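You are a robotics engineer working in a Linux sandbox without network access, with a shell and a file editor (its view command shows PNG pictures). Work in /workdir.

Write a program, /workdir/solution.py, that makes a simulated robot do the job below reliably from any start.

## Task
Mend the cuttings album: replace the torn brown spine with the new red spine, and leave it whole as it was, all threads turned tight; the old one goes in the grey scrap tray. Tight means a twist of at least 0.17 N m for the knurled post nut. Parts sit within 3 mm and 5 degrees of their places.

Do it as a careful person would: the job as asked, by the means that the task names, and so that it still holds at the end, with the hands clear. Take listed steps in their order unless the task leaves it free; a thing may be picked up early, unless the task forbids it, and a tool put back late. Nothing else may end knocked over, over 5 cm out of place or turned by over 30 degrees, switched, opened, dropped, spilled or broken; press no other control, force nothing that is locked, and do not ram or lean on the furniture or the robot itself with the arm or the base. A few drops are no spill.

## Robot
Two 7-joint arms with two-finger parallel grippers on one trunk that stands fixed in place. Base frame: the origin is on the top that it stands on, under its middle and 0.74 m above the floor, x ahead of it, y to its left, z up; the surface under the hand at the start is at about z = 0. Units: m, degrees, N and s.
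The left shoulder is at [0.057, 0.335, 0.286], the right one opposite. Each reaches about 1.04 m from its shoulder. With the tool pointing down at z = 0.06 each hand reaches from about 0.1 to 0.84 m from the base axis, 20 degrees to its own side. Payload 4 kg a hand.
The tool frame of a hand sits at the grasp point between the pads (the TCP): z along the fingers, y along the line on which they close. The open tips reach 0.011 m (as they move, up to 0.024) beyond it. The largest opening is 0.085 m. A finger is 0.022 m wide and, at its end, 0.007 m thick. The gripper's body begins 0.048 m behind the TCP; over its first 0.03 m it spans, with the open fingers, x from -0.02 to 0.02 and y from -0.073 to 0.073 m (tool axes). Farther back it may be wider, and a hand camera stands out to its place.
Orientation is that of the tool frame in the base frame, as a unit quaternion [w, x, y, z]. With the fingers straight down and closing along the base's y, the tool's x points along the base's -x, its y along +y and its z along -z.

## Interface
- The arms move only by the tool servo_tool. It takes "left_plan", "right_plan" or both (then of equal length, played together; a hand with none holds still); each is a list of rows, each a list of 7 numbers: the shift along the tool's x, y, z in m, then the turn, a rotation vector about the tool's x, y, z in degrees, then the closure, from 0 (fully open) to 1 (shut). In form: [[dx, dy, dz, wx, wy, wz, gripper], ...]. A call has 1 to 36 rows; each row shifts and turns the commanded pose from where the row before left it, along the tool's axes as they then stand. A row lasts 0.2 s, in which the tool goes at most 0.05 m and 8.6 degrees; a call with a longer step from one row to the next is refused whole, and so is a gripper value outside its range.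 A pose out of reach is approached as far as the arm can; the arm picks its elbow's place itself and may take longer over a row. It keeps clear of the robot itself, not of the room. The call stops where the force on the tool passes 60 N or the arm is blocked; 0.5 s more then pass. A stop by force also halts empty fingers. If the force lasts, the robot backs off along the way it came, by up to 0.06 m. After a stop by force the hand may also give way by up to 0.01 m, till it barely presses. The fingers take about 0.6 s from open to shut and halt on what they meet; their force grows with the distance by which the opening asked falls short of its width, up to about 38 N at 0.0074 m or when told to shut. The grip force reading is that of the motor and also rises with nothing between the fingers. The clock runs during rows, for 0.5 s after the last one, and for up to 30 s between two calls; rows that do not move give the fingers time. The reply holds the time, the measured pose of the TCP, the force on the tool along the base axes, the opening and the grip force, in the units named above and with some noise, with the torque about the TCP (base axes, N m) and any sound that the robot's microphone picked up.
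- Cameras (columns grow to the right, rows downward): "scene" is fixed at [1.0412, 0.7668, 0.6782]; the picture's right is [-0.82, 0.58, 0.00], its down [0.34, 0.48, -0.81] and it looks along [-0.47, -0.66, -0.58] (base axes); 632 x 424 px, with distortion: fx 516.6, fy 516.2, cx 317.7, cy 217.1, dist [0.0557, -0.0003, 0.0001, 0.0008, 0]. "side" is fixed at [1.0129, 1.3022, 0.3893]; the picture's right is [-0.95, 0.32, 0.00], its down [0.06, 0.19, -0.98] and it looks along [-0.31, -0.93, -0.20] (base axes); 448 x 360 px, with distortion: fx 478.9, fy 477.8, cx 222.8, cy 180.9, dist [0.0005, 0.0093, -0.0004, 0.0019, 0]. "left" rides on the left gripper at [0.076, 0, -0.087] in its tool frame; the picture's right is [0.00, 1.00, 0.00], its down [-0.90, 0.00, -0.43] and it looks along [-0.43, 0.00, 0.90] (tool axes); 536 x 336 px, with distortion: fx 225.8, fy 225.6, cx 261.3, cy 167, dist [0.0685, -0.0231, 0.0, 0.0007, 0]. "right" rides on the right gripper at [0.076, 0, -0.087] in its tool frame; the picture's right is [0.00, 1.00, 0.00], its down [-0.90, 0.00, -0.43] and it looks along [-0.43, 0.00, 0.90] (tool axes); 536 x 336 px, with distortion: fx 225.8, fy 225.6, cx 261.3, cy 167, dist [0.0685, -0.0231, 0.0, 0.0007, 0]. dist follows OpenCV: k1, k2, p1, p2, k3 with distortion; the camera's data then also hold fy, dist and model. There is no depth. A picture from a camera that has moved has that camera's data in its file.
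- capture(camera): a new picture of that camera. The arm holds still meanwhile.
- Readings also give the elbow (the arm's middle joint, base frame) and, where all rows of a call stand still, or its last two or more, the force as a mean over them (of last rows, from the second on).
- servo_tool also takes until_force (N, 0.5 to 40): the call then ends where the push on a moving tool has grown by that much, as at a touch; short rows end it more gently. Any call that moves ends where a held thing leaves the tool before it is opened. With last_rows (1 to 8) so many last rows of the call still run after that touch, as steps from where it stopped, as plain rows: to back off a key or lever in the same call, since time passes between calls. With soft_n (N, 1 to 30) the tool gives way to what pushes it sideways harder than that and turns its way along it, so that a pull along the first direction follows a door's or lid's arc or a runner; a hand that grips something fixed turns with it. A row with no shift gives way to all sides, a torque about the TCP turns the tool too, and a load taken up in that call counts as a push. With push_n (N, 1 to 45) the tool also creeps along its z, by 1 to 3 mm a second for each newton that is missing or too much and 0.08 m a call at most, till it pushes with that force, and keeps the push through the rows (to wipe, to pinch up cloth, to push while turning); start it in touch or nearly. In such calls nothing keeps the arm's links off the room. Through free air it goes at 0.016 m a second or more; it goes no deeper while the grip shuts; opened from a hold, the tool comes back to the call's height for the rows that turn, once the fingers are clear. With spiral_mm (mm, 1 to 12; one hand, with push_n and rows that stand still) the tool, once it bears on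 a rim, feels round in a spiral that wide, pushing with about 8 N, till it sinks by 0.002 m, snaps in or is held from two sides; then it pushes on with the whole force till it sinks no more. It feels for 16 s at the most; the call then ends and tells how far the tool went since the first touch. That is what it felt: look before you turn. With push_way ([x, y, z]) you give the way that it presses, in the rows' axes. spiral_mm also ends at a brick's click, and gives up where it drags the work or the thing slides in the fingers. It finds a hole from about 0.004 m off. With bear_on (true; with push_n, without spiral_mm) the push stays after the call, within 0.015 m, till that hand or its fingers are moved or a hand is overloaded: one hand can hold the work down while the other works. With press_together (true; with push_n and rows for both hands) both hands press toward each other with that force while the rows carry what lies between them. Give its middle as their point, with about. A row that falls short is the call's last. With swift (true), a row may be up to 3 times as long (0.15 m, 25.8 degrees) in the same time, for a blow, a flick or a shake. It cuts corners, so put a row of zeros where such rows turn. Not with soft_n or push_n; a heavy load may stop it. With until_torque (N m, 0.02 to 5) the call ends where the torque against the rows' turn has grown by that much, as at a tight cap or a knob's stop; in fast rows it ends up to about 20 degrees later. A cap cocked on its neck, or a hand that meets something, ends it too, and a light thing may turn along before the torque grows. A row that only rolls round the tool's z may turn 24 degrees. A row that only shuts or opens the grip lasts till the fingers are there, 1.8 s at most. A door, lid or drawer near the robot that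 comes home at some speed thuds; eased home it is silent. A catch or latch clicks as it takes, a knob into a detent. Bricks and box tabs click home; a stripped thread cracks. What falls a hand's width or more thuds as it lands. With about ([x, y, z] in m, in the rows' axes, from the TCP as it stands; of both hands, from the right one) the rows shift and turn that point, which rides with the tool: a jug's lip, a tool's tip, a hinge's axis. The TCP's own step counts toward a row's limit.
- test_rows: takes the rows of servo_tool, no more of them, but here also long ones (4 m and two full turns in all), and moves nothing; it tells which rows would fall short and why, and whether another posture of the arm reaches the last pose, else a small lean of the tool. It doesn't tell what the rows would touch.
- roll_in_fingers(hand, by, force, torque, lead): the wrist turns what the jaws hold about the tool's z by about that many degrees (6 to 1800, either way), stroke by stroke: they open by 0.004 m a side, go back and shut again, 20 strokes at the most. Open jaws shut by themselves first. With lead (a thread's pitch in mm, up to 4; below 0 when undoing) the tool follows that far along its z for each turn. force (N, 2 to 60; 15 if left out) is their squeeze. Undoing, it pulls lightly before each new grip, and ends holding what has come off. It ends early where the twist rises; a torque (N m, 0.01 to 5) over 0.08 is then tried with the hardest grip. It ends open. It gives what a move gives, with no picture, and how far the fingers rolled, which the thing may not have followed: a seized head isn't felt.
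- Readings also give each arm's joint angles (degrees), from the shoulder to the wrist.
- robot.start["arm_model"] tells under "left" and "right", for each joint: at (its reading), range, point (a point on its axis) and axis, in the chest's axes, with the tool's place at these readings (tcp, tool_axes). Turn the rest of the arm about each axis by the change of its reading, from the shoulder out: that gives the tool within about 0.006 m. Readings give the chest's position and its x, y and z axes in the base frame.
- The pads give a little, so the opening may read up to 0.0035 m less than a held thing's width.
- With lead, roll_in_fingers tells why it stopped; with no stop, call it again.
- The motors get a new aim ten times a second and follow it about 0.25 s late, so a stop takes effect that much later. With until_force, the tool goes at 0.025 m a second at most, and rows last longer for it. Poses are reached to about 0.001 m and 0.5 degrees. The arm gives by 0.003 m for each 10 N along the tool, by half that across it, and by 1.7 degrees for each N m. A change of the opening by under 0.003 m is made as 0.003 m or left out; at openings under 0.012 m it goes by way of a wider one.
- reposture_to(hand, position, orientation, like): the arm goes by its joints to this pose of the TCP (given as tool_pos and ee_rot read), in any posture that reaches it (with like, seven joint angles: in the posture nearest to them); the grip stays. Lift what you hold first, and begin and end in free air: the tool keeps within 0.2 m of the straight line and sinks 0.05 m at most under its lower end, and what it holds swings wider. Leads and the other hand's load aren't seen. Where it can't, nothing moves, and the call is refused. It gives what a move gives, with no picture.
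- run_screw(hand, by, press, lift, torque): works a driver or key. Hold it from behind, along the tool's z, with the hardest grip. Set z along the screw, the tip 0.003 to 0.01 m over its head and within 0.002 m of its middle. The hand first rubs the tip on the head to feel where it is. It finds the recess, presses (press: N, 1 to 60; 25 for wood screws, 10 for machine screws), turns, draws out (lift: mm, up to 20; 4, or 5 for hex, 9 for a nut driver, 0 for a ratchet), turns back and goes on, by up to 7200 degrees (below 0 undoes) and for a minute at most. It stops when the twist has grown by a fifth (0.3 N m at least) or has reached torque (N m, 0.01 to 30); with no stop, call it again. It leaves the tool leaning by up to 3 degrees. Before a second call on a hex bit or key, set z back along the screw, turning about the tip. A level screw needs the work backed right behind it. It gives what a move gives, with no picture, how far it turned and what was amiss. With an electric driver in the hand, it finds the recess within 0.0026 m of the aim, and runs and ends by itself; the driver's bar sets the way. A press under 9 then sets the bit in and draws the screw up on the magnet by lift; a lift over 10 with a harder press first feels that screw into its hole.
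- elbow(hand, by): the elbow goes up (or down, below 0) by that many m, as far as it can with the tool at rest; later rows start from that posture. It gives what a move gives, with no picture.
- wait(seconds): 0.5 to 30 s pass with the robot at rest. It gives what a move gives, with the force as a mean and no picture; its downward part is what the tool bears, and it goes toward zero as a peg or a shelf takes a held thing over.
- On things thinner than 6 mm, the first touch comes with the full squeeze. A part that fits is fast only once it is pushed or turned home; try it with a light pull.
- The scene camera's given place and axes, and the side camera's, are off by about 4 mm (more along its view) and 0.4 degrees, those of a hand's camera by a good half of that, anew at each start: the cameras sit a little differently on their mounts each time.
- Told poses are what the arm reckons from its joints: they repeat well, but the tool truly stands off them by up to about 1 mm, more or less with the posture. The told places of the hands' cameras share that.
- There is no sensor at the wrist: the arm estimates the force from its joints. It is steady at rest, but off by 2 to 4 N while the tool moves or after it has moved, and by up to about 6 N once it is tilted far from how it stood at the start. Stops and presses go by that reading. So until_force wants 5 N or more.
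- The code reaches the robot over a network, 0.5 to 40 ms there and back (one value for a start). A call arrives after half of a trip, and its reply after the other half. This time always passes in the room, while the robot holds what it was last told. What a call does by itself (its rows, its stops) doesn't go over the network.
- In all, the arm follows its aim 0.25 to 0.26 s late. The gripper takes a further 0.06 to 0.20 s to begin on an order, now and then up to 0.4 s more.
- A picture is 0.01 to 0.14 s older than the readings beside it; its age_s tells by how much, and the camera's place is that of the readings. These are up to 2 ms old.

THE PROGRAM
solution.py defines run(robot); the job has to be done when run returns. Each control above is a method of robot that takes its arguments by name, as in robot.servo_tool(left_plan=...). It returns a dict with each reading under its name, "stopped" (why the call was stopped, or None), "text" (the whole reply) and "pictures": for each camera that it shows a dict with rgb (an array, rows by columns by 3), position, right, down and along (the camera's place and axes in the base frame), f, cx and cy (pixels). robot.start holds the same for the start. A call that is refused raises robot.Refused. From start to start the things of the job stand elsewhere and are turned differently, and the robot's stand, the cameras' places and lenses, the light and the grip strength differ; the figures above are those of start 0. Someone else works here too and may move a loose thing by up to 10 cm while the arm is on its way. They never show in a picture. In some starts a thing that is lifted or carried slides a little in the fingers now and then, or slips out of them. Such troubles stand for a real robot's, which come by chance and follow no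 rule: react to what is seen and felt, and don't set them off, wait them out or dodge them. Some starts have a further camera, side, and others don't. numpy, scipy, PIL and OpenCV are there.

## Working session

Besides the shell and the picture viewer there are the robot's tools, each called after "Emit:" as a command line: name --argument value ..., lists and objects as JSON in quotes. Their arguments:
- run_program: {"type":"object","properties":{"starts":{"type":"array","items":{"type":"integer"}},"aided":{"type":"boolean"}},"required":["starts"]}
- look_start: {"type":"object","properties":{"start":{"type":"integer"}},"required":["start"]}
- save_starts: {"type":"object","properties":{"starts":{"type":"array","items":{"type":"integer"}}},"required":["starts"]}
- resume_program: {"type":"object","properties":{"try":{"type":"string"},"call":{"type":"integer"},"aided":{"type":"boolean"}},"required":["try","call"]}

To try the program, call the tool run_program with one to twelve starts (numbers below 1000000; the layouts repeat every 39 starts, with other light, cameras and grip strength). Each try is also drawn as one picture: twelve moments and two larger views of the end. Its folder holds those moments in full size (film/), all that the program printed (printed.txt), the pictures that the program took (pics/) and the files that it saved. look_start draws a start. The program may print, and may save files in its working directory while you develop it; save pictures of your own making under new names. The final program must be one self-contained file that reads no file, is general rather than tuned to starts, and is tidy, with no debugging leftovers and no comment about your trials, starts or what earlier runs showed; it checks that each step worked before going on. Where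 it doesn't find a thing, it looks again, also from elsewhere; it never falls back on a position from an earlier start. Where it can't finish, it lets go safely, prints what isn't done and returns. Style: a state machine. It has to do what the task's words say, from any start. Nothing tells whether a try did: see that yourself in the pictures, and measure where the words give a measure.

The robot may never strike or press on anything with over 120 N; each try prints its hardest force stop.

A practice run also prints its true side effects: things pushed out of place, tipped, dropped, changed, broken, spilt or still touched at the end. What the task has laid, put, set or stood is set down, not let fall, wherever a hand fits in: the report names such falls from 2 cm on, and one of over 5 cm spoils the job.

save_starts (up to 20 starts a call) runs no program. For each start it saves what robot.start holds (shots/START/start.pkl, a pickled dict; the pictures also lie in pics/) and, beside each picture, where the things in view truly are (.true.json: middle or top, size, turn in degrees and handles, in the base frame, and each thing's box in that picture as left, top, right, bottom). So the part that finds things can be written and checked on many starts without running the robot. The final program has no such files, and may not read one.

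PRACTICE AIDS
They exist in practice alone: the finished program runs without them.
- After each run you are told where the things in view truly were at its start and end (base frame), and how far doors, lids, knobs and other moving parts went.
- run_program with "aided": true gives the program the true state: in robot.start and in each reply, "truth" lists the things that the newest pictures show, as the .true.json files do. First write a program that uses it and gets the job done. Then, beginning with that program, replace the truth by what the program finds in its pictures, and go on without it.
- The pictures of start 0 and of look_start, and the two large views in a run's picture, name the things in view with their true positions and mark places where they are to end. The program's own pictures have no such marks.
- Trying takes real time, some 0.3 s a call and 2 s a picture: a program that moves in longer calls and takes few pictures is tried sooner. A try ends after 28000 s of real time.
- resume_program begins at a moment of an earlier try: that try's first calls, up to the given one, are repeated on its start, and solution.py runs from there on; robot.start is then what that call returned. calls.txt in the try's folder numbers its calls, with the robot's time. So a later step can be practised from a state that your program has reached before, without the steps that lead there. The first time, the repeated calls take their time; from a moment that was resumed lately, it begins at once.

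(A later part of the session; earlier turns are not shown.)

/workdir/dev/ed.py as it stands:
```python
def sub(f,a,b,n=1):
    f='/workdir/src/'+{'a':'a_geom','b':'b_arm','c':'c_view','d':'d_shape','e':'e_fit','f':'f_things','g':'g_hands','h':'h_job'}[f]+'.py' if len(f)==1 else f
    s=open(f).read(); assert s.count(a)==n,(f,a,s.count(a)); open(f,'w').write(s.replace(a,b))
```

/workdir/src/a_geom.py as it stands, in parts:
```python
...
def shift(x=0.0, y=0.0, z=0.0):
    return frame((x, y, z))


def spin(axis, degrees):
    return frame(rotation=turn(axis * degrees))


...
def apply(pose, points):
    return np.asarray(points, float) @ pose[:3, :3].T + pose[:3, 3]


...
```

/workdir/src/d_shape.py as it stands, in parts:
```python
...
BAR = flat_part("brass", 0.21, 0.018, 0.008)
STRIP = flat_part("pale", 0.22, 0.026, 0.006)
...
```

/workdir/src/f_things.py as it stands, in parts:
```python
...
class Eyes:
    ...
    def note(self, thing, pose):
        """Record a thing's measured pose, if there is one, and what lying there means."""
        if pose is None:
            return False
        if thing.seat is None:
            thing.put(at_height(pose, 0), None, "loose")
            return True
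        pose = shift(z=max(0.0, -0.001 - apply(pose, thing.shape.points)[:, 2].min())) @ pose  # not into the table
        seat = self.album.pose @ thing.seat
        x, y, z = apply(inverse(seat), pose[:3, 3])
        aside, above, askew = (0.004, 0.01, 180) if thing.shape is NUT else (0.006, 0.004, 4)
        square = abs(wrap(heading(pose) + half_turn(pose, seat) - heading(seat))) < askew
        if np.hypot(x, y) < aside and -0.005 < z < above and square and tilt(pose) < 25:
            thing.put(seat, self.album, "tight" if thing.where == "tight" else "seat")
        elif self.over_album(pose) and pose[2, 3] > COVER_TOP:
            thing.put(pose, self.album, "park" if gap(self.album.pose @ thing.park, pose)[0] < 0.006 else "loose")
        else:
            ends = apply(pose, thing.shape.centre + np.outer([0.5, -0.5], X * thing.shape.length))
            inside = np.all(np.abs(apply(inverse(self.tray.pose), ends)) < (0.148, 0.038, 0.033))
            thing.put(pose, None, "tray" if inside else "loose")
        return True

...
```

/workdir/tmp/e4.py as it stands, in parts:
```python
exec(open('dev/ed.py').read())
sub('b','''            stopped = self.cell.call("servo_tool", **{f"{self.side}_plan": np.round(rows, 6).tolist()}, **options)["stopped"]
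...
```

```bash
cd /workdir; cat src/g_hands.py
```

```text
# ---------------------------------------------------------------- handling

CARRY = 0.072  # height of a carried part's lowest edge, a little over the posts
HOVER = 0.095  # tool height at which the finger tips clear the whole album
BACK_OFF = shift(z=-0.07)  # from a grasp to where the fingers are clear of a standing spine
NUT_START = 0.069  # height of a nut's top as it meets its thread
LEAD = 0.001  # of the posts' thread
FULL_TURN, LEAST_TURN = 1800, 1400  # degrees from a nut's start to its seat; tight much sooner, it has gone on askew


def carried(part, pose):
    """The part's pose when it is carried level over this place."""
    top = pose @ part.hold.top
    return shift(*top[:2, 3], CARRY + part.hold.height) @ spin(Z, heading(top)) @ inverse(part.hold.top)


class Hands:
    """Picks parts up and lays them down."""

    def __init__(self, eyes):
        self.eyes, self.album, self.source = eyes, eyes.album, None
        self.blocked, self.turned = collections.defaultdict(list), dict.fromkeys(eyes.nuts, FULL_TURN)

    @property
    def arm(self):
        return self.eyes.arm

    def choices(self, part):
        """The turns, leans, offsets and skews with which a part may be taken."""
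        if part.shape is NUT:
            return itertools.product(range(0, 360, 15), [0], [0] if part.where == "seat" else [0, 0.004, -0.004], [0])
        leans = (0, 6, -6, 12, -12, 18, -18) if part.shape.height > 0.02 else (0, 6, -6)
        if part is self.eyes.new and part.overturned:
            leans = [45]
        skews = (0, 25) if part.shape in (BAR, STRIP) and abs(slope(part.pose)) > 10 else [0]
        return itertools.product((0, 180), leans, (0, 0.02, -0.02, 0.04, -0.04, 0.06, -0.06), skews)

    def crowding(self, part, grasp):
        """How likely the fingers are to meet something on their way down to a grasp."""
        span, tool = part.hold.span(part.hold.roll(grasp)), part.pose @ grasp
        across = np.outer((1, -1), span / 2 + np.linspace(0.002, 0.012, 5)).ravel()
        tips = apply(tool, list(itertools.product((-0.012, 0, 0.012), across, [tip_reach(span + 0.008)])))
        count = sum(behind(tips, tool[:3, 3] + Z, other.shape, other.pose).sum() for other in self.eyes.others(part))
        tried = sum(max(0, 1 - gap(old, grasp)[0] / 0.04 - abs(wrap(2 * (heading(old) - heading(grasp)))) / 120)
                    for old in self.blocked[part])
        return 4 * np.sqrt(count) + 9 * tried

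    def plan(self, part, goals, turning):
        """The arm and grasp that best suit taking a part to one of the goals, the first for choice.

        turning is 1 or -1 where the wrist needs room to do a nut up or to undo it.
        """
        if part.overturned and part is not self.eyes.old:
            goals = [part.pose]
        options = []
        for flip, lean, along, skew in self.choices(part):
            grasp = part.grasp(flip, lean, along, skew)
            awkward = self.crowding(part, grasp) + (abs(lean) + skew) / 5 + 16 * abs(along) / part.shape.length
            for arm in self.eyes.cell.arms:
                ways = [sum(arm.strain(pose @ grasp) for pose in (goal, carried(part, goal))) + 6 * rank
                        for rank, goal in enumerate(goals)]
                cost = (min(ways) + sum(arm.strain(pose @ grasp) for pose in (part.pose, carried(part, part.pose)))
                        + abs(turning) * abs(arm.twist(part.pose @ grasp) + 30 * turning) / 60)
                options.append((cost + awkward + 0.6 * (arm is not self.arm), arm, (flip, lean, along, skew)))
        return min(options, key=lambda option: option[0])[1:]

    def approach(self, part, goals, turning=0):
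        """Bring open fingers down round a part, after a look at it; returns the grasp."""
        eyes, sure = self.eyes, False
        for _ in range(8):
            (arm, choice), expected = self.plan(part, goals(), turning), part.pose
            eyes.use(arm)
            tool = expected @ part.grasp(*choice)
            hover = arm.nearer(at_height(tool, max(tool[2, 3] + 0.05, HOVER)))
            arm.travel(hover)
            views = [arm.look()]
            if part.carrier is self.album and not eyes.track(self.album, views):
                eyes.find(self.album)
            elif part.where != "seat" and not eyes.track(part, views) and not sure:
                eyes.find(part)
                sure = gap(expected, part.pose)[0] < 0.004  # it lies still, and merely shows badly from the grasp
            elif gap(expected, part.pose)[0] < 0.012:
                grasp, expected = part.grasp(*choice), part.pose
                if part.where == "loose" and self.blocked[part] and self.crowding(part, grasp) > 6:
                    self.drag(part, part.grasp(choice[0]))
                elif not self.descend(part, grasp):
                    self.blocked[part].append(grasp)
                elif part.where != "seat" or (eyes.track(self.album, [arm.look()])
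                                              and gap(expected, part.pose)[0] < 0.003):
                    return grasp
                arm.move(hover, 0.01)
        raise Trouble(f"the fingers do not get down round the {part.name}")

    def drag(self, part, grasp):
        """Pull a part away from what it lies against, with the shut fingers pressed on its top."""
        arm, top = self.arm, part.pose @ part.hold.top
        self.blocked[part].clear()
        moves = [shift(*side * 0.02 * grasp[:3, 1]) for side in (1, -1)]
        moved = part.pose @ min(moves, key=lambda move: self.crowding(part, move @ grasp))
        way = (moved - part.pose)[:3, 3] * (1, 1, 0)
        tool = frame(top[:3, 3] + 0.15 * way + tip_reach(0) * Z, plumb(part.pose @ grasp)[:3, :3])
        arm.grip(0)
        arm.travel(at_height(tool, HOVER))
        arm.settle(at_height(tool, HOVER))
        if arm.feel(shift(z=-0.005) @ tool) < 0.01:
            arm.move(shift(*way) @ arm.pose, 0.003, push_n=8)
            part.put(moved, part.carrier)
        arm.move(at_height(arm.pose, HOVER), 0.01)
        arm.grip(0.04)

    def descend(self, part, grasp):
        """Lower the open fingers to a grasp, narrowing them if they meet something; returns whether they got there."""
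        arm, tool, roll = self.arm, part.pose @ grasp, part.hold.roll(grasp)
        span, across = part.hold.span(roll), tool[:3, 1]
        slack = part.hold.depth * 0.6 if part.overturned else 0.0015 + 0.006 * abs(across[2])
        way = unit(Z - across * across[2]) * (part.hold.depth + 0.01 + 0.03 * abs(across[2]))  # in the pads' plane
        arm.grip(span + 0.0115)
        if arm.move(shift(*way) @ tool, 0.005, until_force=12) or arm.pressing:
            return False
        arm.settle(shift(*way) @ tool)
        deeper = 0.003 * (roll > 1)  # closing on a slope wedges the fingers upwards
        if arm.feel(shift(z=-deeper) @ tool) < deeper + slack:
            return True
        arm.grip(span + 0.005)
        return arm.feel(shift(z=-deeper) @ tool, 10) < deeper + slack

    def seize(self, part, grasp):
        """Close the fingers on a part that they stand round."""
        arm, self.source, span = self.arm, part.pose, part.hold.span(part.hold.roll(grasp))
        squared, along = arm.pose @ inverse(grasp), unit(np.cross(arm.pose[:3, 1], Z))
        lag = (self.source - squared)[:3, 3]  # the pads centre and square the part, but move it neither along nor up
        part.put(shift(*along * (along @ lag) + Z * lag[2]) @ squared, arm, "hand")
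        arm.load, part.seized = part, part.local
        arm.grip(part.hold.width - 0.008)
        if arm.opening > span + 0.0015:
            self.blocked[part].append(grasp)
            self.release(self.source, None, "lost")
            raise Trouble(f"the fingers do not close on the {part.name}")
        self.blocked[part].clear()

    def lift(self, part, grasp):
        """Take a part, raise it to carrying height and see how it sits in the fingers."""
        arm, start, where = self.arm, self.arm.pose, part.where
        self.seize(part, grasp)
        self.hoist()
        arm.move(arm.nearer(self.tool_for(carried(part, part.pose))), 0.01)
        view = arm.look()
        caught = where == "seat" and not self.eyes.track(self.album, [view]) and arm.reading("contact_force")[2] < -4.5
        if caught or not (self.eyes.track_held(part, view) or where == "seat"):
            arm.move(shift(z=0.01) @ start, 0.01, until_force=10)
            arm.feel(start, 10)
            self.release(self.source, None, "lost")
            raise Trouble(f"the {part.name} does not come up as it should")
        if abs(part.skew) > 5:
            raise Trouble(f"the {part.name} has to be laid flat first")

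    def hoist(self):
        """Draw the held part straight up until it clears the posts. An arm that was pressing falls short at first."""
        arm, part = self.arm, self.arm.load
        goal = shift(z=CARRY + part.hold.depth - (part.pose @ part.hold.top)[2, 3]) @ arm.pose
        for _ in range(3):
            if arm.pose[2, 3] > goal[2, 3] - 0.003 or arm.move(goal, 0.002, until_force=15):
                break
        if arm.pose[2, 3] < goal[2, 3] - 0.01 or part.shape is NUT and arm.reading("contact_force")[2] < -7:
            raise Trouble(f"the {part.name} does not come free")

    def pick(self, part, goals, turning=0):
        self.lift(part, self.approach(part, goals, turning))

    def tool_for(self, pose):
        """Where the tool has to be for the held part to be at this pose."""
        return pose @ inverse(self.arm.load.local)

    def carry(self, pose):
        """Bring the held part to a pose, at carrying height unless it is nearly there."""
        part, goal = self.arm.load, self.arm.nearer(self.tool_for(pose))
        far = np.linalg.norm(goal[:2, 3] - self.arm.pose[:2, 3]) > 0.012
        self.arm.travel(goal, far * self.tool_for(carried(part, pose))[2, 3])

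    def align(self, place, tolerance):
        """Hold the part at a place over the album, measuring both in the same picture."""
        arm, part = self.arm, self.arm.load
        ends = np.outer([1, -1], X * min(POST_X, part.shape.length / 2))
        for _ in range(5):
            self.carry(self.album.pose @ place)
            arm.settle(self.tool_for(self.album.pose @ place))
            if arm.pressing:
                raise Trouble(f"the {part.name} has caught on something")
            view = arm.look()
            self.eyes.track_held(part, view)
            seen = self.eyes.follow(self.album, view)
            miss = np.abs(apply(part.pose, ends) - apply(self.album.pose @ place, ends))[:, :2].max()
            if seen and miss < tolerance:
                return
        if not seen or miss > 0.004:
            raise Trouble(f"the {part.name} cannot be lined up with the album")

    def lower(self, place, slack):
        """Lower the held part until it bears; returns whether that is within slack of the place."""
        goal = self.tool_for(shift(z=-0.004) @ place)
        return self.arm.feel(goal) < 0.004 + slack or self.arm.feel(goal, 11) < 0.004 + slack

    def release(self, pose, carrier, where, away=None):
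        """Open the fingers on a part that lies at this pose and draw the hand away, upwards as a rule."""
        arm, part = self.arm, self.arm.load
        arm.load = None
        arm.grip(arm.opening + 0.012)
        part.put(pose, carrier, where)
        way = max(0.05, 0.11 - arm.pose[2, 3]) * Z if away is None else away
        arm.move(arm.nearer(shift(*way) @ arm.pose), 0.015)
        if away is None and tilt(arm.pose @ FINGERS_DOWN) > 10:
            arm.swing(arm.nearer(plumb(arm.pose)))

    def park(self):
        """Lay the held part in its waiting place on the album, or back where it lay if it is an overturned spine."""
        part, place = self.arm.load, self.arm.load.park
        if part.overturned and part.rests is SPINE_RESTS:
            self.carry(shift(z=0.008) @ self.source)
            self.lower(self.source, 0.005)
            return self.release(part.pose, None, "lost")
        askew = abs(part.skew) > 5
        if askew:  # it is set on its lower edge, leaning so far that it will sink flat
            edge = shift(0, -np.sign(part.skew) * part.shape.width / 2, -part.shape.thickness)
            place = place @ edge @ spin(X, np.clip(part.skew, -58, 58)) @ inverse(edge)
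        self.align(carried(part, place), 0.003)
        self.carry(shift(z=0.008) @ self.album.pose @ place)
        if not self.lower(self.album.pose @ place, 0.005):
            raise Trouble(f"something is in the way of the {part.name}")
        self.release(self.album.pose @ part.park, self.album, "lost" if askew else "park")

    def second_grip(self, spine, pose):
        """The strain, arm and grasp with which a spine that stands at this pose is best taken by its flange."""
        grasp = shift(z=-0.002) @ spine.shape.holds[0].grasp(90 - 90 * np.sign(pose[2, 0]), 45)
        ways = [(arm.strain(pose @ grasp) + arm.strain(pose @ grasp @ BACK_OFF) + (arm is not self.arm)
                 + min(arm.strain(self.album.pose @ place @ grasp) for place in (spine.park, spine.seat)), arm, grasp)
                for arm in self.eyes.cell.arms]
        return min(ways, key=lambda way: way[0])

    def stand_up(self):
        """Stand the held, overturned spine on its end between the posts."""
        album, spine, arm = self.album, self.arm.load, self.arm
        end = np.sign(inverse(spine.local)[:3, :3] @ -Z)[0]  # the end that the hand leans towards goes up
        stands = [album.pose @ shift(0, 0.012, COVER_TOP + spine.shape.length / 2) @ spin(Z, yaw) @ spin(Y, -90 * end)
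                  @ shift(*-spine.shape.centre) for yaw in range(0, 360, 10)]
        stand = min(stands, key=lambda pose: self.second_grip(spine, pose)[0]
                    + arm.strain(self.tool_for(pose)) + arm.strain(self.tool_for(pose) @ BACK_OFF))
        self.carry(shift(z=CARRY - COVER_TOP) @ stand)
        self.eyes.track_held(spine, arm.look())
        arm.settle(self.tool_for(shift(z=0.008) @ stand))
        if not self.lower(stand, 0.005):
            raise Trouble(f"the {spine.name} cannot be stood on the album")
        self.release(stand, album, "loose", arm.pose[:3, :3] @ BACK_OFF[:3, 3])

    def take_standing(self, spine):
        """Take a spine that stands on its end, from the side that belongs on top."""
        self.arm.travel(self.arm.nearer(at_height(self.arm.pose, HIGH)))
        _, arm, grasp = self.second_grip(spine, spine.pose)
        self.eyes.use(arm)
        arm.grip(0.07)
        arm.travel(arm.nearer(spine.pose @ grasp @ BACK_OFF), HIGH)
        self.eyes.track(spine, [arm.look()])
        arm.move(spine.pose @ grasp, 0.01)
        arm.settle(spine.pose @ grasp)
        spine.hold = spine.shape.holds[0]
        self.seize(spine, grasp)
        arm.move(shift(z=CARRY - COVER_TOP) @ arm.pose, 0.01)

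    def thread(self, seat):
        """Lower the held part over the posts, down to its seat."""
        part = self.arm.load
        above = at_height(seat, POST_TOP + part.shape.thickness + 0.006)
        if part.shape.height > 0.02:
            self.align(carried(part, seat), 0.003)
        for x, y in ((0, 0), *CROSS):
            self.align(above, 0.0006)
            aside = shift(0.0012 * x, 0.0012 * y)
            self.arm.settle(self.tool_for(self.album.pose @ aside @ above))
            if self.lower(self.album.pose @ aside @ seat, 0.0045):
                return
            self.hoist()
        raise Trouble(f"the {part.name} does not go over the posts")

    def take_off(self, part):
        """Move a part from the posts to its waiting place."""
        if part.where == "park":
            return
        grasp = self.approach(part, lambda: [self.album.pose @ part.park], -(part.shape is NUT))
        if part.shape is NUT and part.where == "seat":
            self.unscrew(part)
        self.lift(part, grasp)
        self.park()
        self.eyes.confirm(part)

    def put_on(self, part):
        """Move a flat part onto the posts."""
        if part.where == "seat":
            return
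        self.pick(part, lambda: [self.album.pose @ part.seat])
        self.thread(part.seat)
        self.release(self.album.pose @ part.seat, self.album, "seat")
        self.eyes.confirm(part)

    def turn_nut(self, nut, degrees, **options):
        """One run of strokes; returns why it stopped, or else leaves the tool's axis on the post for the next."""
        arm = self.arm
        rolled, stopped = arm.roll(degrees, lead=np.copysign(1000 * LEAD, degrees), **options)
        self.turned[nut] += rolled
        if "nothing" in stopped:
            nut.where = "lost"
            raise Trouble("there is no nut between the fingers")
        if not stopped:
            top = NUT_START - LEAD * np.clip(self.turned[nut], 0, LEAST_TURN) / 360
            tool = at_height(nut.pose, top) @ nut.grasp()
            arm.settle(plumb(frame((*tool[:2, 3], min(tool[2, 3], arm.pose[2, 3])), arm.pose[:3, :3])))
        return stopped

    def unscrew(self, nut):
        """Undo a nut until it hangs in the fingers."""
        if not any("come off" in self.turn_nut(nut, -1800, force=25) for _ in range(6)):
            raise Trouble("a nut does not come off its post")
        nut.put(at_height(nut.pose, NUT_START), self.album)
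        self.turned[nut] = 0

    def set_on_post(self, nut):
        """Stand the held nut on its post. Where it touches tells whether it sat in the fingers as it seemed to."""
        arm, above = self.arm, at_height(nut.seat, NUT_START + 0.007)
        for _ in range(4):
            self.align(above, 0.0006)
            arm.settle(self.tool_for(self.album.pose @ above))
            arm.feel(self.tool_for(shift(z=-0.011) @ self.album.pose @ above))
            if abs(nut.pose[2, 3] - NUT_START) > 0.003:
                nut.seized = nut.local = inverse(arm.pose) @ at_height(arm.pose @ nut.seized, NUT_START)
            elif arm.steady():
                return
            self.hoist()
        raise Trouble("a nut does not come to rest on its post")

    def screw_on(self, nut):
        """Start a nut on its post and turn it tight."""
        if nut.where == "seat":
            self.approach(nut, lambda: [nut.pose], 1)
        else:
            self.pick(nut, lambda: [self.album.pose @ nut.seat], 1)
            if abs(nut.local[0, 3]) > 0.003:  # too far off the tool's axis to be turned
                self.park()
                self.pick(nut, lambda: [self.album.pose @ nut.seat], 1)
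            self.set_on_post(nut)
            self.arm.load, self.turned[nut] = None, 0
            nut.put(self.album.pose @ nut.seat, self.album, "seat")
        stops = (self.turn_nut(nut, degrees, force=15, torque=0.35) for degrees in (300, 1800, 1800, 1800, 1800))
        if not any("rose to the torque" in stopped or "too hard" in stopped for stopped in stops):
            nut.where = "lost"
            raise Trouble("a nut does not catch its thread")
        self.arm.grip(0.04)
        self.arm.move(self.arm.nearer(shift(z=0.04) @ self.arm.pose), 0.015)
        if self.turned[nut] < LEAST_TURN:
            self.take_off(nut)
            raise Trouble("a nut went on askew")
        nut.where = "tight"
        self.eyes.confirm(nut)

    def let_go(self):
        """After trouble: lay down what is held, open the fingers and lift the hand."""
        arm, part = self.arm, self.arm.load
        if arm.holding:
            try:
                self.hoist()
                return self.park()
            except Trouble:
                if arm.holding:
                    arm.feel(shift(z=-part.pose[2, 3]) @ arm.pose)
        if part:
            self.release(part.pose, None, "lost")
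        else:
            arm.grip(max(arm.asked, min(arm.opening + 0.01, 0.04)))
            arm.move(arm.nearer(at_height(arm.pose, max(arm.pose[2, 3], 0.12))), 0.01)
```

```bash
cd /workdir; cat src/h_job.py; cat dev/rr.py; cat dev/overlay.py
```

```text
# ---------------------------------------------------------------- the job

class State(enum.Enum):
    SURVEY = "finding the album, the new spine and the tray"
    UNDO_NUTS = "taking the post nuts off"
    LIFT_BAR = "taking the clamp bar off"
    LIFT_STRIP = "taking the packing strip off"
    SCRAP_OLD = "putting the brown spine in the tray"
    FIT_SPINE = "fitting the red spine"
    FIT_STRIP = "putting the packing strip back"
    FIT_BAR = "putting the clamp bar back"
    DO_UP_NUTS = "turning the post nuts tight"
    INSPECT = "checking the finished album"
    RECOVER = "clearing the hand after trouble"
    GIVE_UP = "leaving the rest undone"
    DONE = "done"


class Job:
    """The state machine: each state does one step, checks it and names the next."""

    ATTEMPTS = 8

    def __init__(self, robot):
        self.cell = Cell(robot)
        self.eyes = Eyes(self.cell)
        self.hands = Hands(self.eyes)
        self.failed, self.failures = State.SURVEY, collections.Counter()

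    def run(self):
        state = State.SURVEY
        while state is not State.DONE:
            try:
                state = getattr(self, state.name.lower())()
            except Trouble as trouble:
                print(f"Trouble while {state.value}: {trouble}.")
                if state is State.GIVE_UP:
                    return
                if state is not State.RECOVER:
                    self.failed = State.DO_UP_NUTS if state is State.INSPECT else state
                self.failures[self.failed] += 1
                state = State.RECOVER if self.failures[self.failed] <= self.ATTEMPTS else State.GIVE_UP

    def survey(self):
        eyes = self.eyes
        for arm in self.cell.arms:
            arm.untangle()
            if self.failures:
                arm.park()
        views = eyes.overview()
        eyes.sight(eyes.album, views, (0.4, 0), 0.65)
        for arm in self.cell.arms[::-1]:
            eyes.calibrate(arm)
        views += eyes.look_over(eyes.album.footprint, (HIGH, HIGH))
        eyes.sight(eyes.new, views, eyes.album.pose[:2, 3], 0.55)
        eyes.work_area = (eyes.album.pose[:2, 3] + eyes.new.pose[:2, 3]) / 2
        eyes.sight(eyes.tray, views, eyes.work_area, WORK_RADIUS)
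        return State.UNDO_NUTS

    def undo_nuts(self):
        for nut in self.eyes.nuts:
            self.hands.take_off(nut)
        return State.LIFT_BAR

    def lift_bar(self):
        self.hands.take_off(self.eyes.bar)
        return State.LIFT_STRIP

    def lift_strip(self):
        self.hands.take_off(self.eyes.strip)
        return State.SCRAP_OLD

    def scrap_old(self):
        eyes, hands, old, tray = self.eyes, self.hands, self.eyes.old, self.eyes.tray

        def places():
            level = inverse(old.hold.top)
            inside = shift(0, 0.002 - apply(level, old.shape.centre)[1], 0.004 + old.hold.height) @ level
            both = [tray.pose @ spin(Z, yaw) @ inside for yaw in (0, 180)]
            return sorted(both, key=lambda place: abs(wrap(heading(place) - heading(old.pose))))

        if old.where == "tray":
            return State.FIT_SPINE
        eyes.find(tray)
        hands.pick(old, places)
        arm = hands.arm
        place = min(places(), key=lambda place: arm.strain(hands.tool_for(place)) + gap(place, old.pose)[1] / 60)
        place = inverse(tray.pose) @ place
        short = 0.1 * np.sign(apply(inverse(tray.pose), old.pose[:3, 3])[0])
        for _ in range(3):
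            beside = [carried(old, tray.pose @ shift(short, y) @ place) for y in (0.04, -0.04)]
            hands.carry(min(beside, key=lambda pose: arm.strain(hands.tool_for(pose))))
            view, expected = arm.look(), tray.pose
            eyes.track_held(old, view)
            if eyes.follow(tray, view) and gap(expected, tray.pose)[0] < 0.012:
                break
        else:
            raise Trouble("the tray does not stay where it was seen")
        hands.carry(carried(old, tray.pose @ place))
        hands.carry(shift(z=0.03) @ tray.pose @ place)
        if not hands.lower(tray.pose @ place, 0.008):
            raise Trouble("the brown spine does not go into the tray")
        settling = np.eye(4) if old.overturned else shift(0, -0.008, -0.034) @ ON_ITS_EDGES
        hands.release(tray.pose @ place @ settling, None, "tray")
        eyes.confirm(old)
        return State.FIT_SPINE

    def fit_spine(self):
        hands, new, album = self.hands, self.eyes.new, self.eyes.album
        if new.where == "seat":
            return State.FIT_STRIP
        if new.where == "unknown":
            self.eyes.find(new)
        parked, steep = new.where == "park", abs(new.pose[2, 1]) > 0.35
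        places = [new.seat] if parked else [new.park, new.seat] if steep else [new.seat, new.park]
        if new.standing:
            hands.take_standing(new)
        else:
            hands.pick(new, lambda: [album.pose @ place for place in places])
        if new.overturned:
            hands.stand_up()
            return State.FIT_SPINE
        to_seat, to_park = (hands.arm.strain(hands.tool_for(carried(new, album.pose @ place)))
                            for place in (new.seat, new.park))
        askew = abs(new.local[2, 1]) > 0.1 or abs(new.local[2, 0]) > 0.5
        if not parked and to_park < to_seat + 10 and (askew or to_seat > to_park + 10):
            hands.park()
            return State.FIT_SPINE
        hands.thread(new.seat @ spin(X, -1.5))
        hands.release(album.pose @ new.seat, album, "seat")
        self.eyes.confirm(new)
        return State.FIT_STRIP

    def fit_strip(self):
        self.hands.put_on(self.eyes.strip)
        return State.FIT_BAR

    def fit_bar(self):
        self.hands.put_on(self.eyes.bar)
        return State.DO_UP_NUTS

    def do_up_nuts(self):
        for nut in self.eyes.nuts:
            if nut.where != "tight":
                self.hands.screw_on(nut)
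        return State.INSPECT

    def inspect(self):
        eyes = self.eyes
        eyes.find(eyes.album)
        for nut in eyes.nuts:
            eyes.confirm(nut)
        for arm in self.cell.arms:
            arm.park()
        print("The album is mended.")
        return State.DONE

    def free_hand(self):
        if self.eyes.arm:
            try:
                self.hands.let_go()
            finally:
                self.eyes.arm.untangle()

    def recover(self):
        eyes = self.eyes
        self.free_hand()
        if self.failed is not State.SURVEY and not eyes.new.standing:
            eyes.find(eyes.album)
            for part in eyes.parts:
                if part.where == "lost":
                    eyes.find(part)
        return self.failed

    def give_up(self):
        steps = list(State)
        undone = steps[steps.index(self.failed):steps.index(State.RECOVER)]
        print("Not done: " + "; ".join(step.value for step in undone) + ".")
        self.free_hand()
        for arm in self.cell.arms:
            arm.park()
        return State.DONE


def run(robot):
    Job(robot).run()
"""helpers to replay the recorded views and fits of a run"""
exec(open('/workdir/dev/v1.py').read())
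import json,re
class Run:
    def __init__(s,name):
        s.dir=glob.glob(f'/workdir/runs/{name}*')[0]; s.rec=pickle.load(open(s.dir+'/rec.pkl','rb'))
        s.v={c:d for k,c,d in s.rec if k=='view'}
        s.files={}; s.wood={side:wood_tone(np.array(Image.open(min(glob.glob(f'{s.dir}/pics/*_{side}.png'),key=lambda f:int(os.path.basename(f).split('_')[0]))).convert('RGB'),np.float32)) for side in('left','right')}
        for side in('left','right'):
            fs=sorted(glob.glob(f'{s.dir}/pics/*_{side}.png'),key=lambda f:int(os.path.basename(f).split('_')[0]))[1:]
            cs=[c for c,d in s.v.items() if d['side']==side]
            s.files.update(zip(cs,fs))
    def view(s,c,mount=None):
        d=s.v[c]; T=d['told']
        p=dict(rgb=np.array(Image.open(s.files[c]).convert('RGB')),right=T[:3,0],down=T[:3,1],along=T[:3,2],position=T[:3,3],f=d['focal'][0],fy=d['focal'][1],cx=d['centre'][0]+.5,cy=d['centre'][1]+.5,dist=d['dist'])
        v=View(p,d['mount'] if mount is None else mount,s.wood[d['side']]); v.tool=d['tool']; v.opening=d['opening']; v.n=c
        return v.hide(d['tool'],finger_hulls(d['opening']))
    def fit(s,i):
        f=dict(s.rec[i][2]); f['shape']=globals()[f['shape']]; f['others']=[(globals()[n],p) for n,p in f['others']]
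        f['views']=[s.view(c,f['mount']) for c in f['views'] if c is not None]; return f
    def show(s,i,k=2,pose=None):
        f=s.fit(i); return [draw(v,[(f['shape'],f['pose'] if pose is None else pose,f['others'])],k) for v in f['views']]
    def redo(s,i,**kw):
        f=s.fit(i); f.update(kw); return measure(f['views'],f['shape'],f['guess'],f['spread'],f['slide']*(f['shape'] is not NUT),f['others'],f['reach'])


# ================================================================ dev overlay
import pickle, time, traceback
_LOG = open('log.txt', 'w'); _REC = []; _J = [None]; _N = [0]
def _ps(P):
    e = Rotation.from_matrix(P[:3, :3]).as_euler('ZYX', degrees=True); return '%.1f %.1f %.1f y%.1f p%.1f r%.1f' % (*(P[:3, 3] * 1e3), *e)
def _log(*a):
    t = _J[0].cell.readings['clock'] if _J[0] else 0
    _LOG.write('%6.1f #%d ' % (t, _N[0]) + ' '.join(str(x) for x in a) + '\n'); _LOG.flush()
def _wrap(cls, name, before=None, after=None):
    f = getattr(cls, name)
    def g(self, *a, **k):
        if before: before(self, *a, **k)
        r = f(self, *a, **k)
        if after: after(r, self, *a, **k)
        return r
    setattr(cls, name, g)
_MOV = open('moves.txt', 'w'); _AIM = [None]
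def _aimed(self, poses, **o): _AIM[0] = poses[-1]
_wrap(Arm, 'play', before=_aimed)
def _called(r, self, name, **k):
    _N[0] += 1
    if name != 'capture':
        a = self.arms['right' in (k.get('hand') or '') or 'right_plan' in k]
        _MOV.write('%d %.1f %s %s n%d | %s | e %s | J %s el %s F %s w%.1f %s\n' % (_N[0], r['clock'], name[:5], a.side[0], len(k.get(a.side + '_plan', [])), _ps(a.pose @ FINGERS_DOWN), _ps(inverse(_AIM[0]) @ a.pose) if name == 'servo_tool' else '', np.round(a.reading('joint angles')).astype(int), np.round(a.reading('elbow'), 2), a.reading('contact_force'), a.opening * 1e3, [l for l in r['text'].split('\n') if not l.startswith(('left_', 'right_', 'chest', 'clock')) or 'short' in l])); _MOV.flush()
    if name == 'roll_in_fingers' or r.get('stopped'):
        s = k.get('hand') or ('left' if 'left_plan' in k else 'right')
        _log('  ', name[:5], s[0], r.get('fingers rolled', ''), (r.get('stopped') or '')[:70], 'z%.1f w%.1f' % (r[s + '_tool_pos'][2] * 1e3, r[s + '_grip_width'] * 1e3), 'F', r[s + '_contact_force'], 'J3,7 %.0f %.0f' % (r[s + '_joint angles'][2], r[s + '_joint angles'][6]))
    for l in r.get('text', '').split('\n'):
        if 'sound' in l.lower() or 'heard' in l.lower(): _log('   SOUND', l[:120])
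    if r.get('truth') and name == 'capture': _REC.append(('truth', _N[0], r['truth']))
_wrap(Cell, 'call', after=_called)
def _looked(v, self):
    v.n = _N[0]; _REC.append(('view', v.n, dict(side=self.side, told=v.told.copy(), mount=v.mount.copy(), tool=self.pose, opening=self.opening, focal=v.focal, centre=v.centre, dist=v.dist)))
_wrap(Arm, 'look', after=_looked)
_NAMES = {id(globals()[k]): k for k in ('ALBUM', 'TRAY', 'NUT', 'BAR', 'STRIP', 'BROWN_SPINE', 'RED_SPINE')}
def _fitted(r, self, thing, views, guess, spread, slide=0.0, reach=12):
    _REC.append(('fit', _N[0], dict(shape=_NAMES[id(thing.shape)], views=[getattr(v, 'n', None) for v in views], mount=views[0].mount.copy(), guess=guess, spread=thing.spread(*spread), slide=slide, reach=reach, others=[(_NAMES[id(o.shape)], guess @ o.local if o.carrier is thing else o.pose) for o in self.others(thing)], pose=r[0], score=r[1])))
    _log('   fit%d' % (len(_REC) - 1), thing.name.split()[0 if 'spine' in thing.name else -1], thing.where, '%.2f' % r[1], 'd', _ps(inverse(guess) @ r[0]))
_wrap(Eyes, 'fit', after=_fitted)
_wrap(Eyes, 'identify', after=lambda r, s, t, v, p: _log('  identify', t.name, r, t.where, _ps(t.pose), 'cpu%.0f' % time.process_time()))
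_wrap(Eyes, 'track_held', after=lambda r, s, p, v: _log('  held', p.name, r, _ps(FINGERS_DOWN @ p.local), 'w%.1f' % (s.arm.opening * 1e3)))
_wrap(Eyes, 'calibrate', after=lambda r, s, a: _log('  calibrated', a.side, _ps(a.mount), '| album', _ps(s.album.pose)))
_wrap(Hands, 'plan', after=lambda r, s, p, g, t: _log('  plan', p.name, r[0].side, r[1]))
_wrap(Hands, 'lower', after=lambda r, s, place, slack: _log('  lowered', r, _ps(inverse(place) @ s.arm.load.pose)))
_wrap(Hands, 'release', before=lambda s, pose, c, w, *a: _log('  release', s.arm.load.name, w))
_wrap(Hands, 'stand_up', before=lambda s: _log('  TURN_OVER', _ps(s.source)))
_wrap(Hands, 'take_standing', after=lambda r, s, p: _log('  turned', s.arm.side))
_wrap(Hands, 'approach', after=lambda r, s, p, *a: _log('  around', p.name, _ps(inverse(p.pose) @ s.arm.pose @ inverse(r))))
def _dump():
    pickle.dump(_REC, open('rec.pkl', 'wb'))
for _s in State:
    if _s is not State.DONE: _wrap(Job, _s.name.lower(), before=lambda s, _s=_s: (_log(_s.name), _dump()))
_print = print
def print(*a):
    _log('PRINT', *a); _print('%.0f' % _J[0].cell.readings['clock'], *a)
def run(robot):
    _J[0] = job = Job(robot)
    try: job.run()
    except Exception: _log(traceback.format_exc()); _print(traceback.format_exc()[-600:])
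    _log('END'); _dump()
```

```bash
cd /workdir; python - <<'E'
exec(open('dev/ed.py').read())
sub('f', """        pose = shift(z=max(0.0, -0.001 - apply(pose, thing.shape.points)[:, 2].min())) @ pose  # not into the table
""", """        if thing.shape in (BAR, STRIP) and pose[2, 2] < 0:  # their two faces look alike
            pose = pose @ shift(z=-thing.shape.thickness) @ spin(X, 180)
        pose = shift(z=max(0.0, -0.001 - apply(pose, thing.shape.points)[:, 2].min())) @ pose  # not into the table
""")
E
cat dev/v1.py; grep -a -n "#30[0-9] " runs/047_start2020/log.txt | head -60
```

```text
exec(open('/workdir/dev/lib.py').read())
def tool_of(p):
    r=p['read']; s=p['cam']; w,x,y,z=r[s+'_ee_rot']; return frame(r[s+'_tool_pos'],Rotation.from_quat([x,y,z,w]).as_matrix()),r[s+'_grip_width']
def view(p,mount=np.eye(4)):
    v=View(p,mount)
    if p.get('cam') in('left','right'): T,w=tool_of(p); v.hide(T,finger_hulls(w))
    return v
COL=dict(cover=(0,90,0),green=(0,255,0),pale=(255,255,255),grey=(0,0,255),brass=(255,220,0),brown=(150,70,20),red=(255,0,0))
def classes(v):
    im=np.zeros_like(v.rgb)+50
    for k,c in COL.items(): m=v.materials[k][...,None]; im=im*(1-m)+m*np.array(c)
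    return im.astype(np.uint8)
def outline(v):
    im=v.rgb.astype(np.uint8).copy(); e=cv2.morphologyEx(v.hidden,cv2.MORPH_GRADIENT,np.ones((2,2)))>0; im[e]=(0,255,255); return im
def sheet(ims,cols,out,k=1.0):
    ims=[i if isinstance(i,Image.Image) else Image.fromarray(i) for i in ims]
    if k!=1: ims=[i.resize((int(i.width*k),int(i.height*k)),Image.LANCZOS) for i in ims]
    W=max(i.width for i in ims);H=max(i.height for i in ims); M=Image.new('RGB',(W*cols,H*((len(ims)+cols-1)//cols)))
    for j,i in enumerate(ims): M.paste(i,(j%cols*W,j//cols*H))
    M.save(out)
def draw(v,items,k=2,reach=3):
    im=Image.fromarray(v.rgb.astype(np.uint8)).resize((v.size[0]*k,v.size[1]*k),Image.LANCZOS); d=ImageDraw.Draw(im)
    for shape,pose,others in items:
        t=Trace(v,shape,pose,reach,others)
        if not len(t.points): continue
        m,w=t.nearest()
        for p,mm,ww in zip(t.pixels,m,w):
            u=(p+0.5)*k-0.5; c='cyan' if abs(mm)<0.8 and ww>0.15 else 'magenta'
            d.ellipse([u[0]-1,u[1]-1,u[0]+1,u[1]+1],fill=c)
    return im
def ps(P): 
    e=Rotation.from_matrix(P[:3,:3]).as_euler('ZYX',degrees=True); return '%7.2f %7.2f %6.2f  yaw %7.2f pitch %5.2f roll %6.2f'%(*(P[:3,3]*1e3),*e)
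def oth(A): return [(BROWN_SPINE,A@shift(z=.04)),(STRIP,A@shift(z=.046)),(BAR,A@shift(z=.054)),(NUT,A@shift(.075,0,.064)),(NUT,A@shift(-.075,0,.064))]
def mount_of(L,s,cam,tags=('cal','album')):
    V=[view(p) for p in L if p['cam']==cam and p['tag'] in tags]; A0=true_album(truth(s))
    A=fit_edges(V,ALBUM,A0,[.01,.01,0,0,0,3],[12,8,4,3,2,2],oth(A0),[.003,.003,.004,.3,.3,.3]); return V[0].mount,A
245: 748.7 #302    fit236 red unknown 0.94 d -1.5 -7.3 -20.6 y-0.2 p0.0 r38.3
246: 748.7 #302   identify red spine True loose 574.0 261.0 39.9 y95.8 p0.0 r46.3 cpu32
247: 748.7 #302   plan red spine right (180, 45, 0)
```

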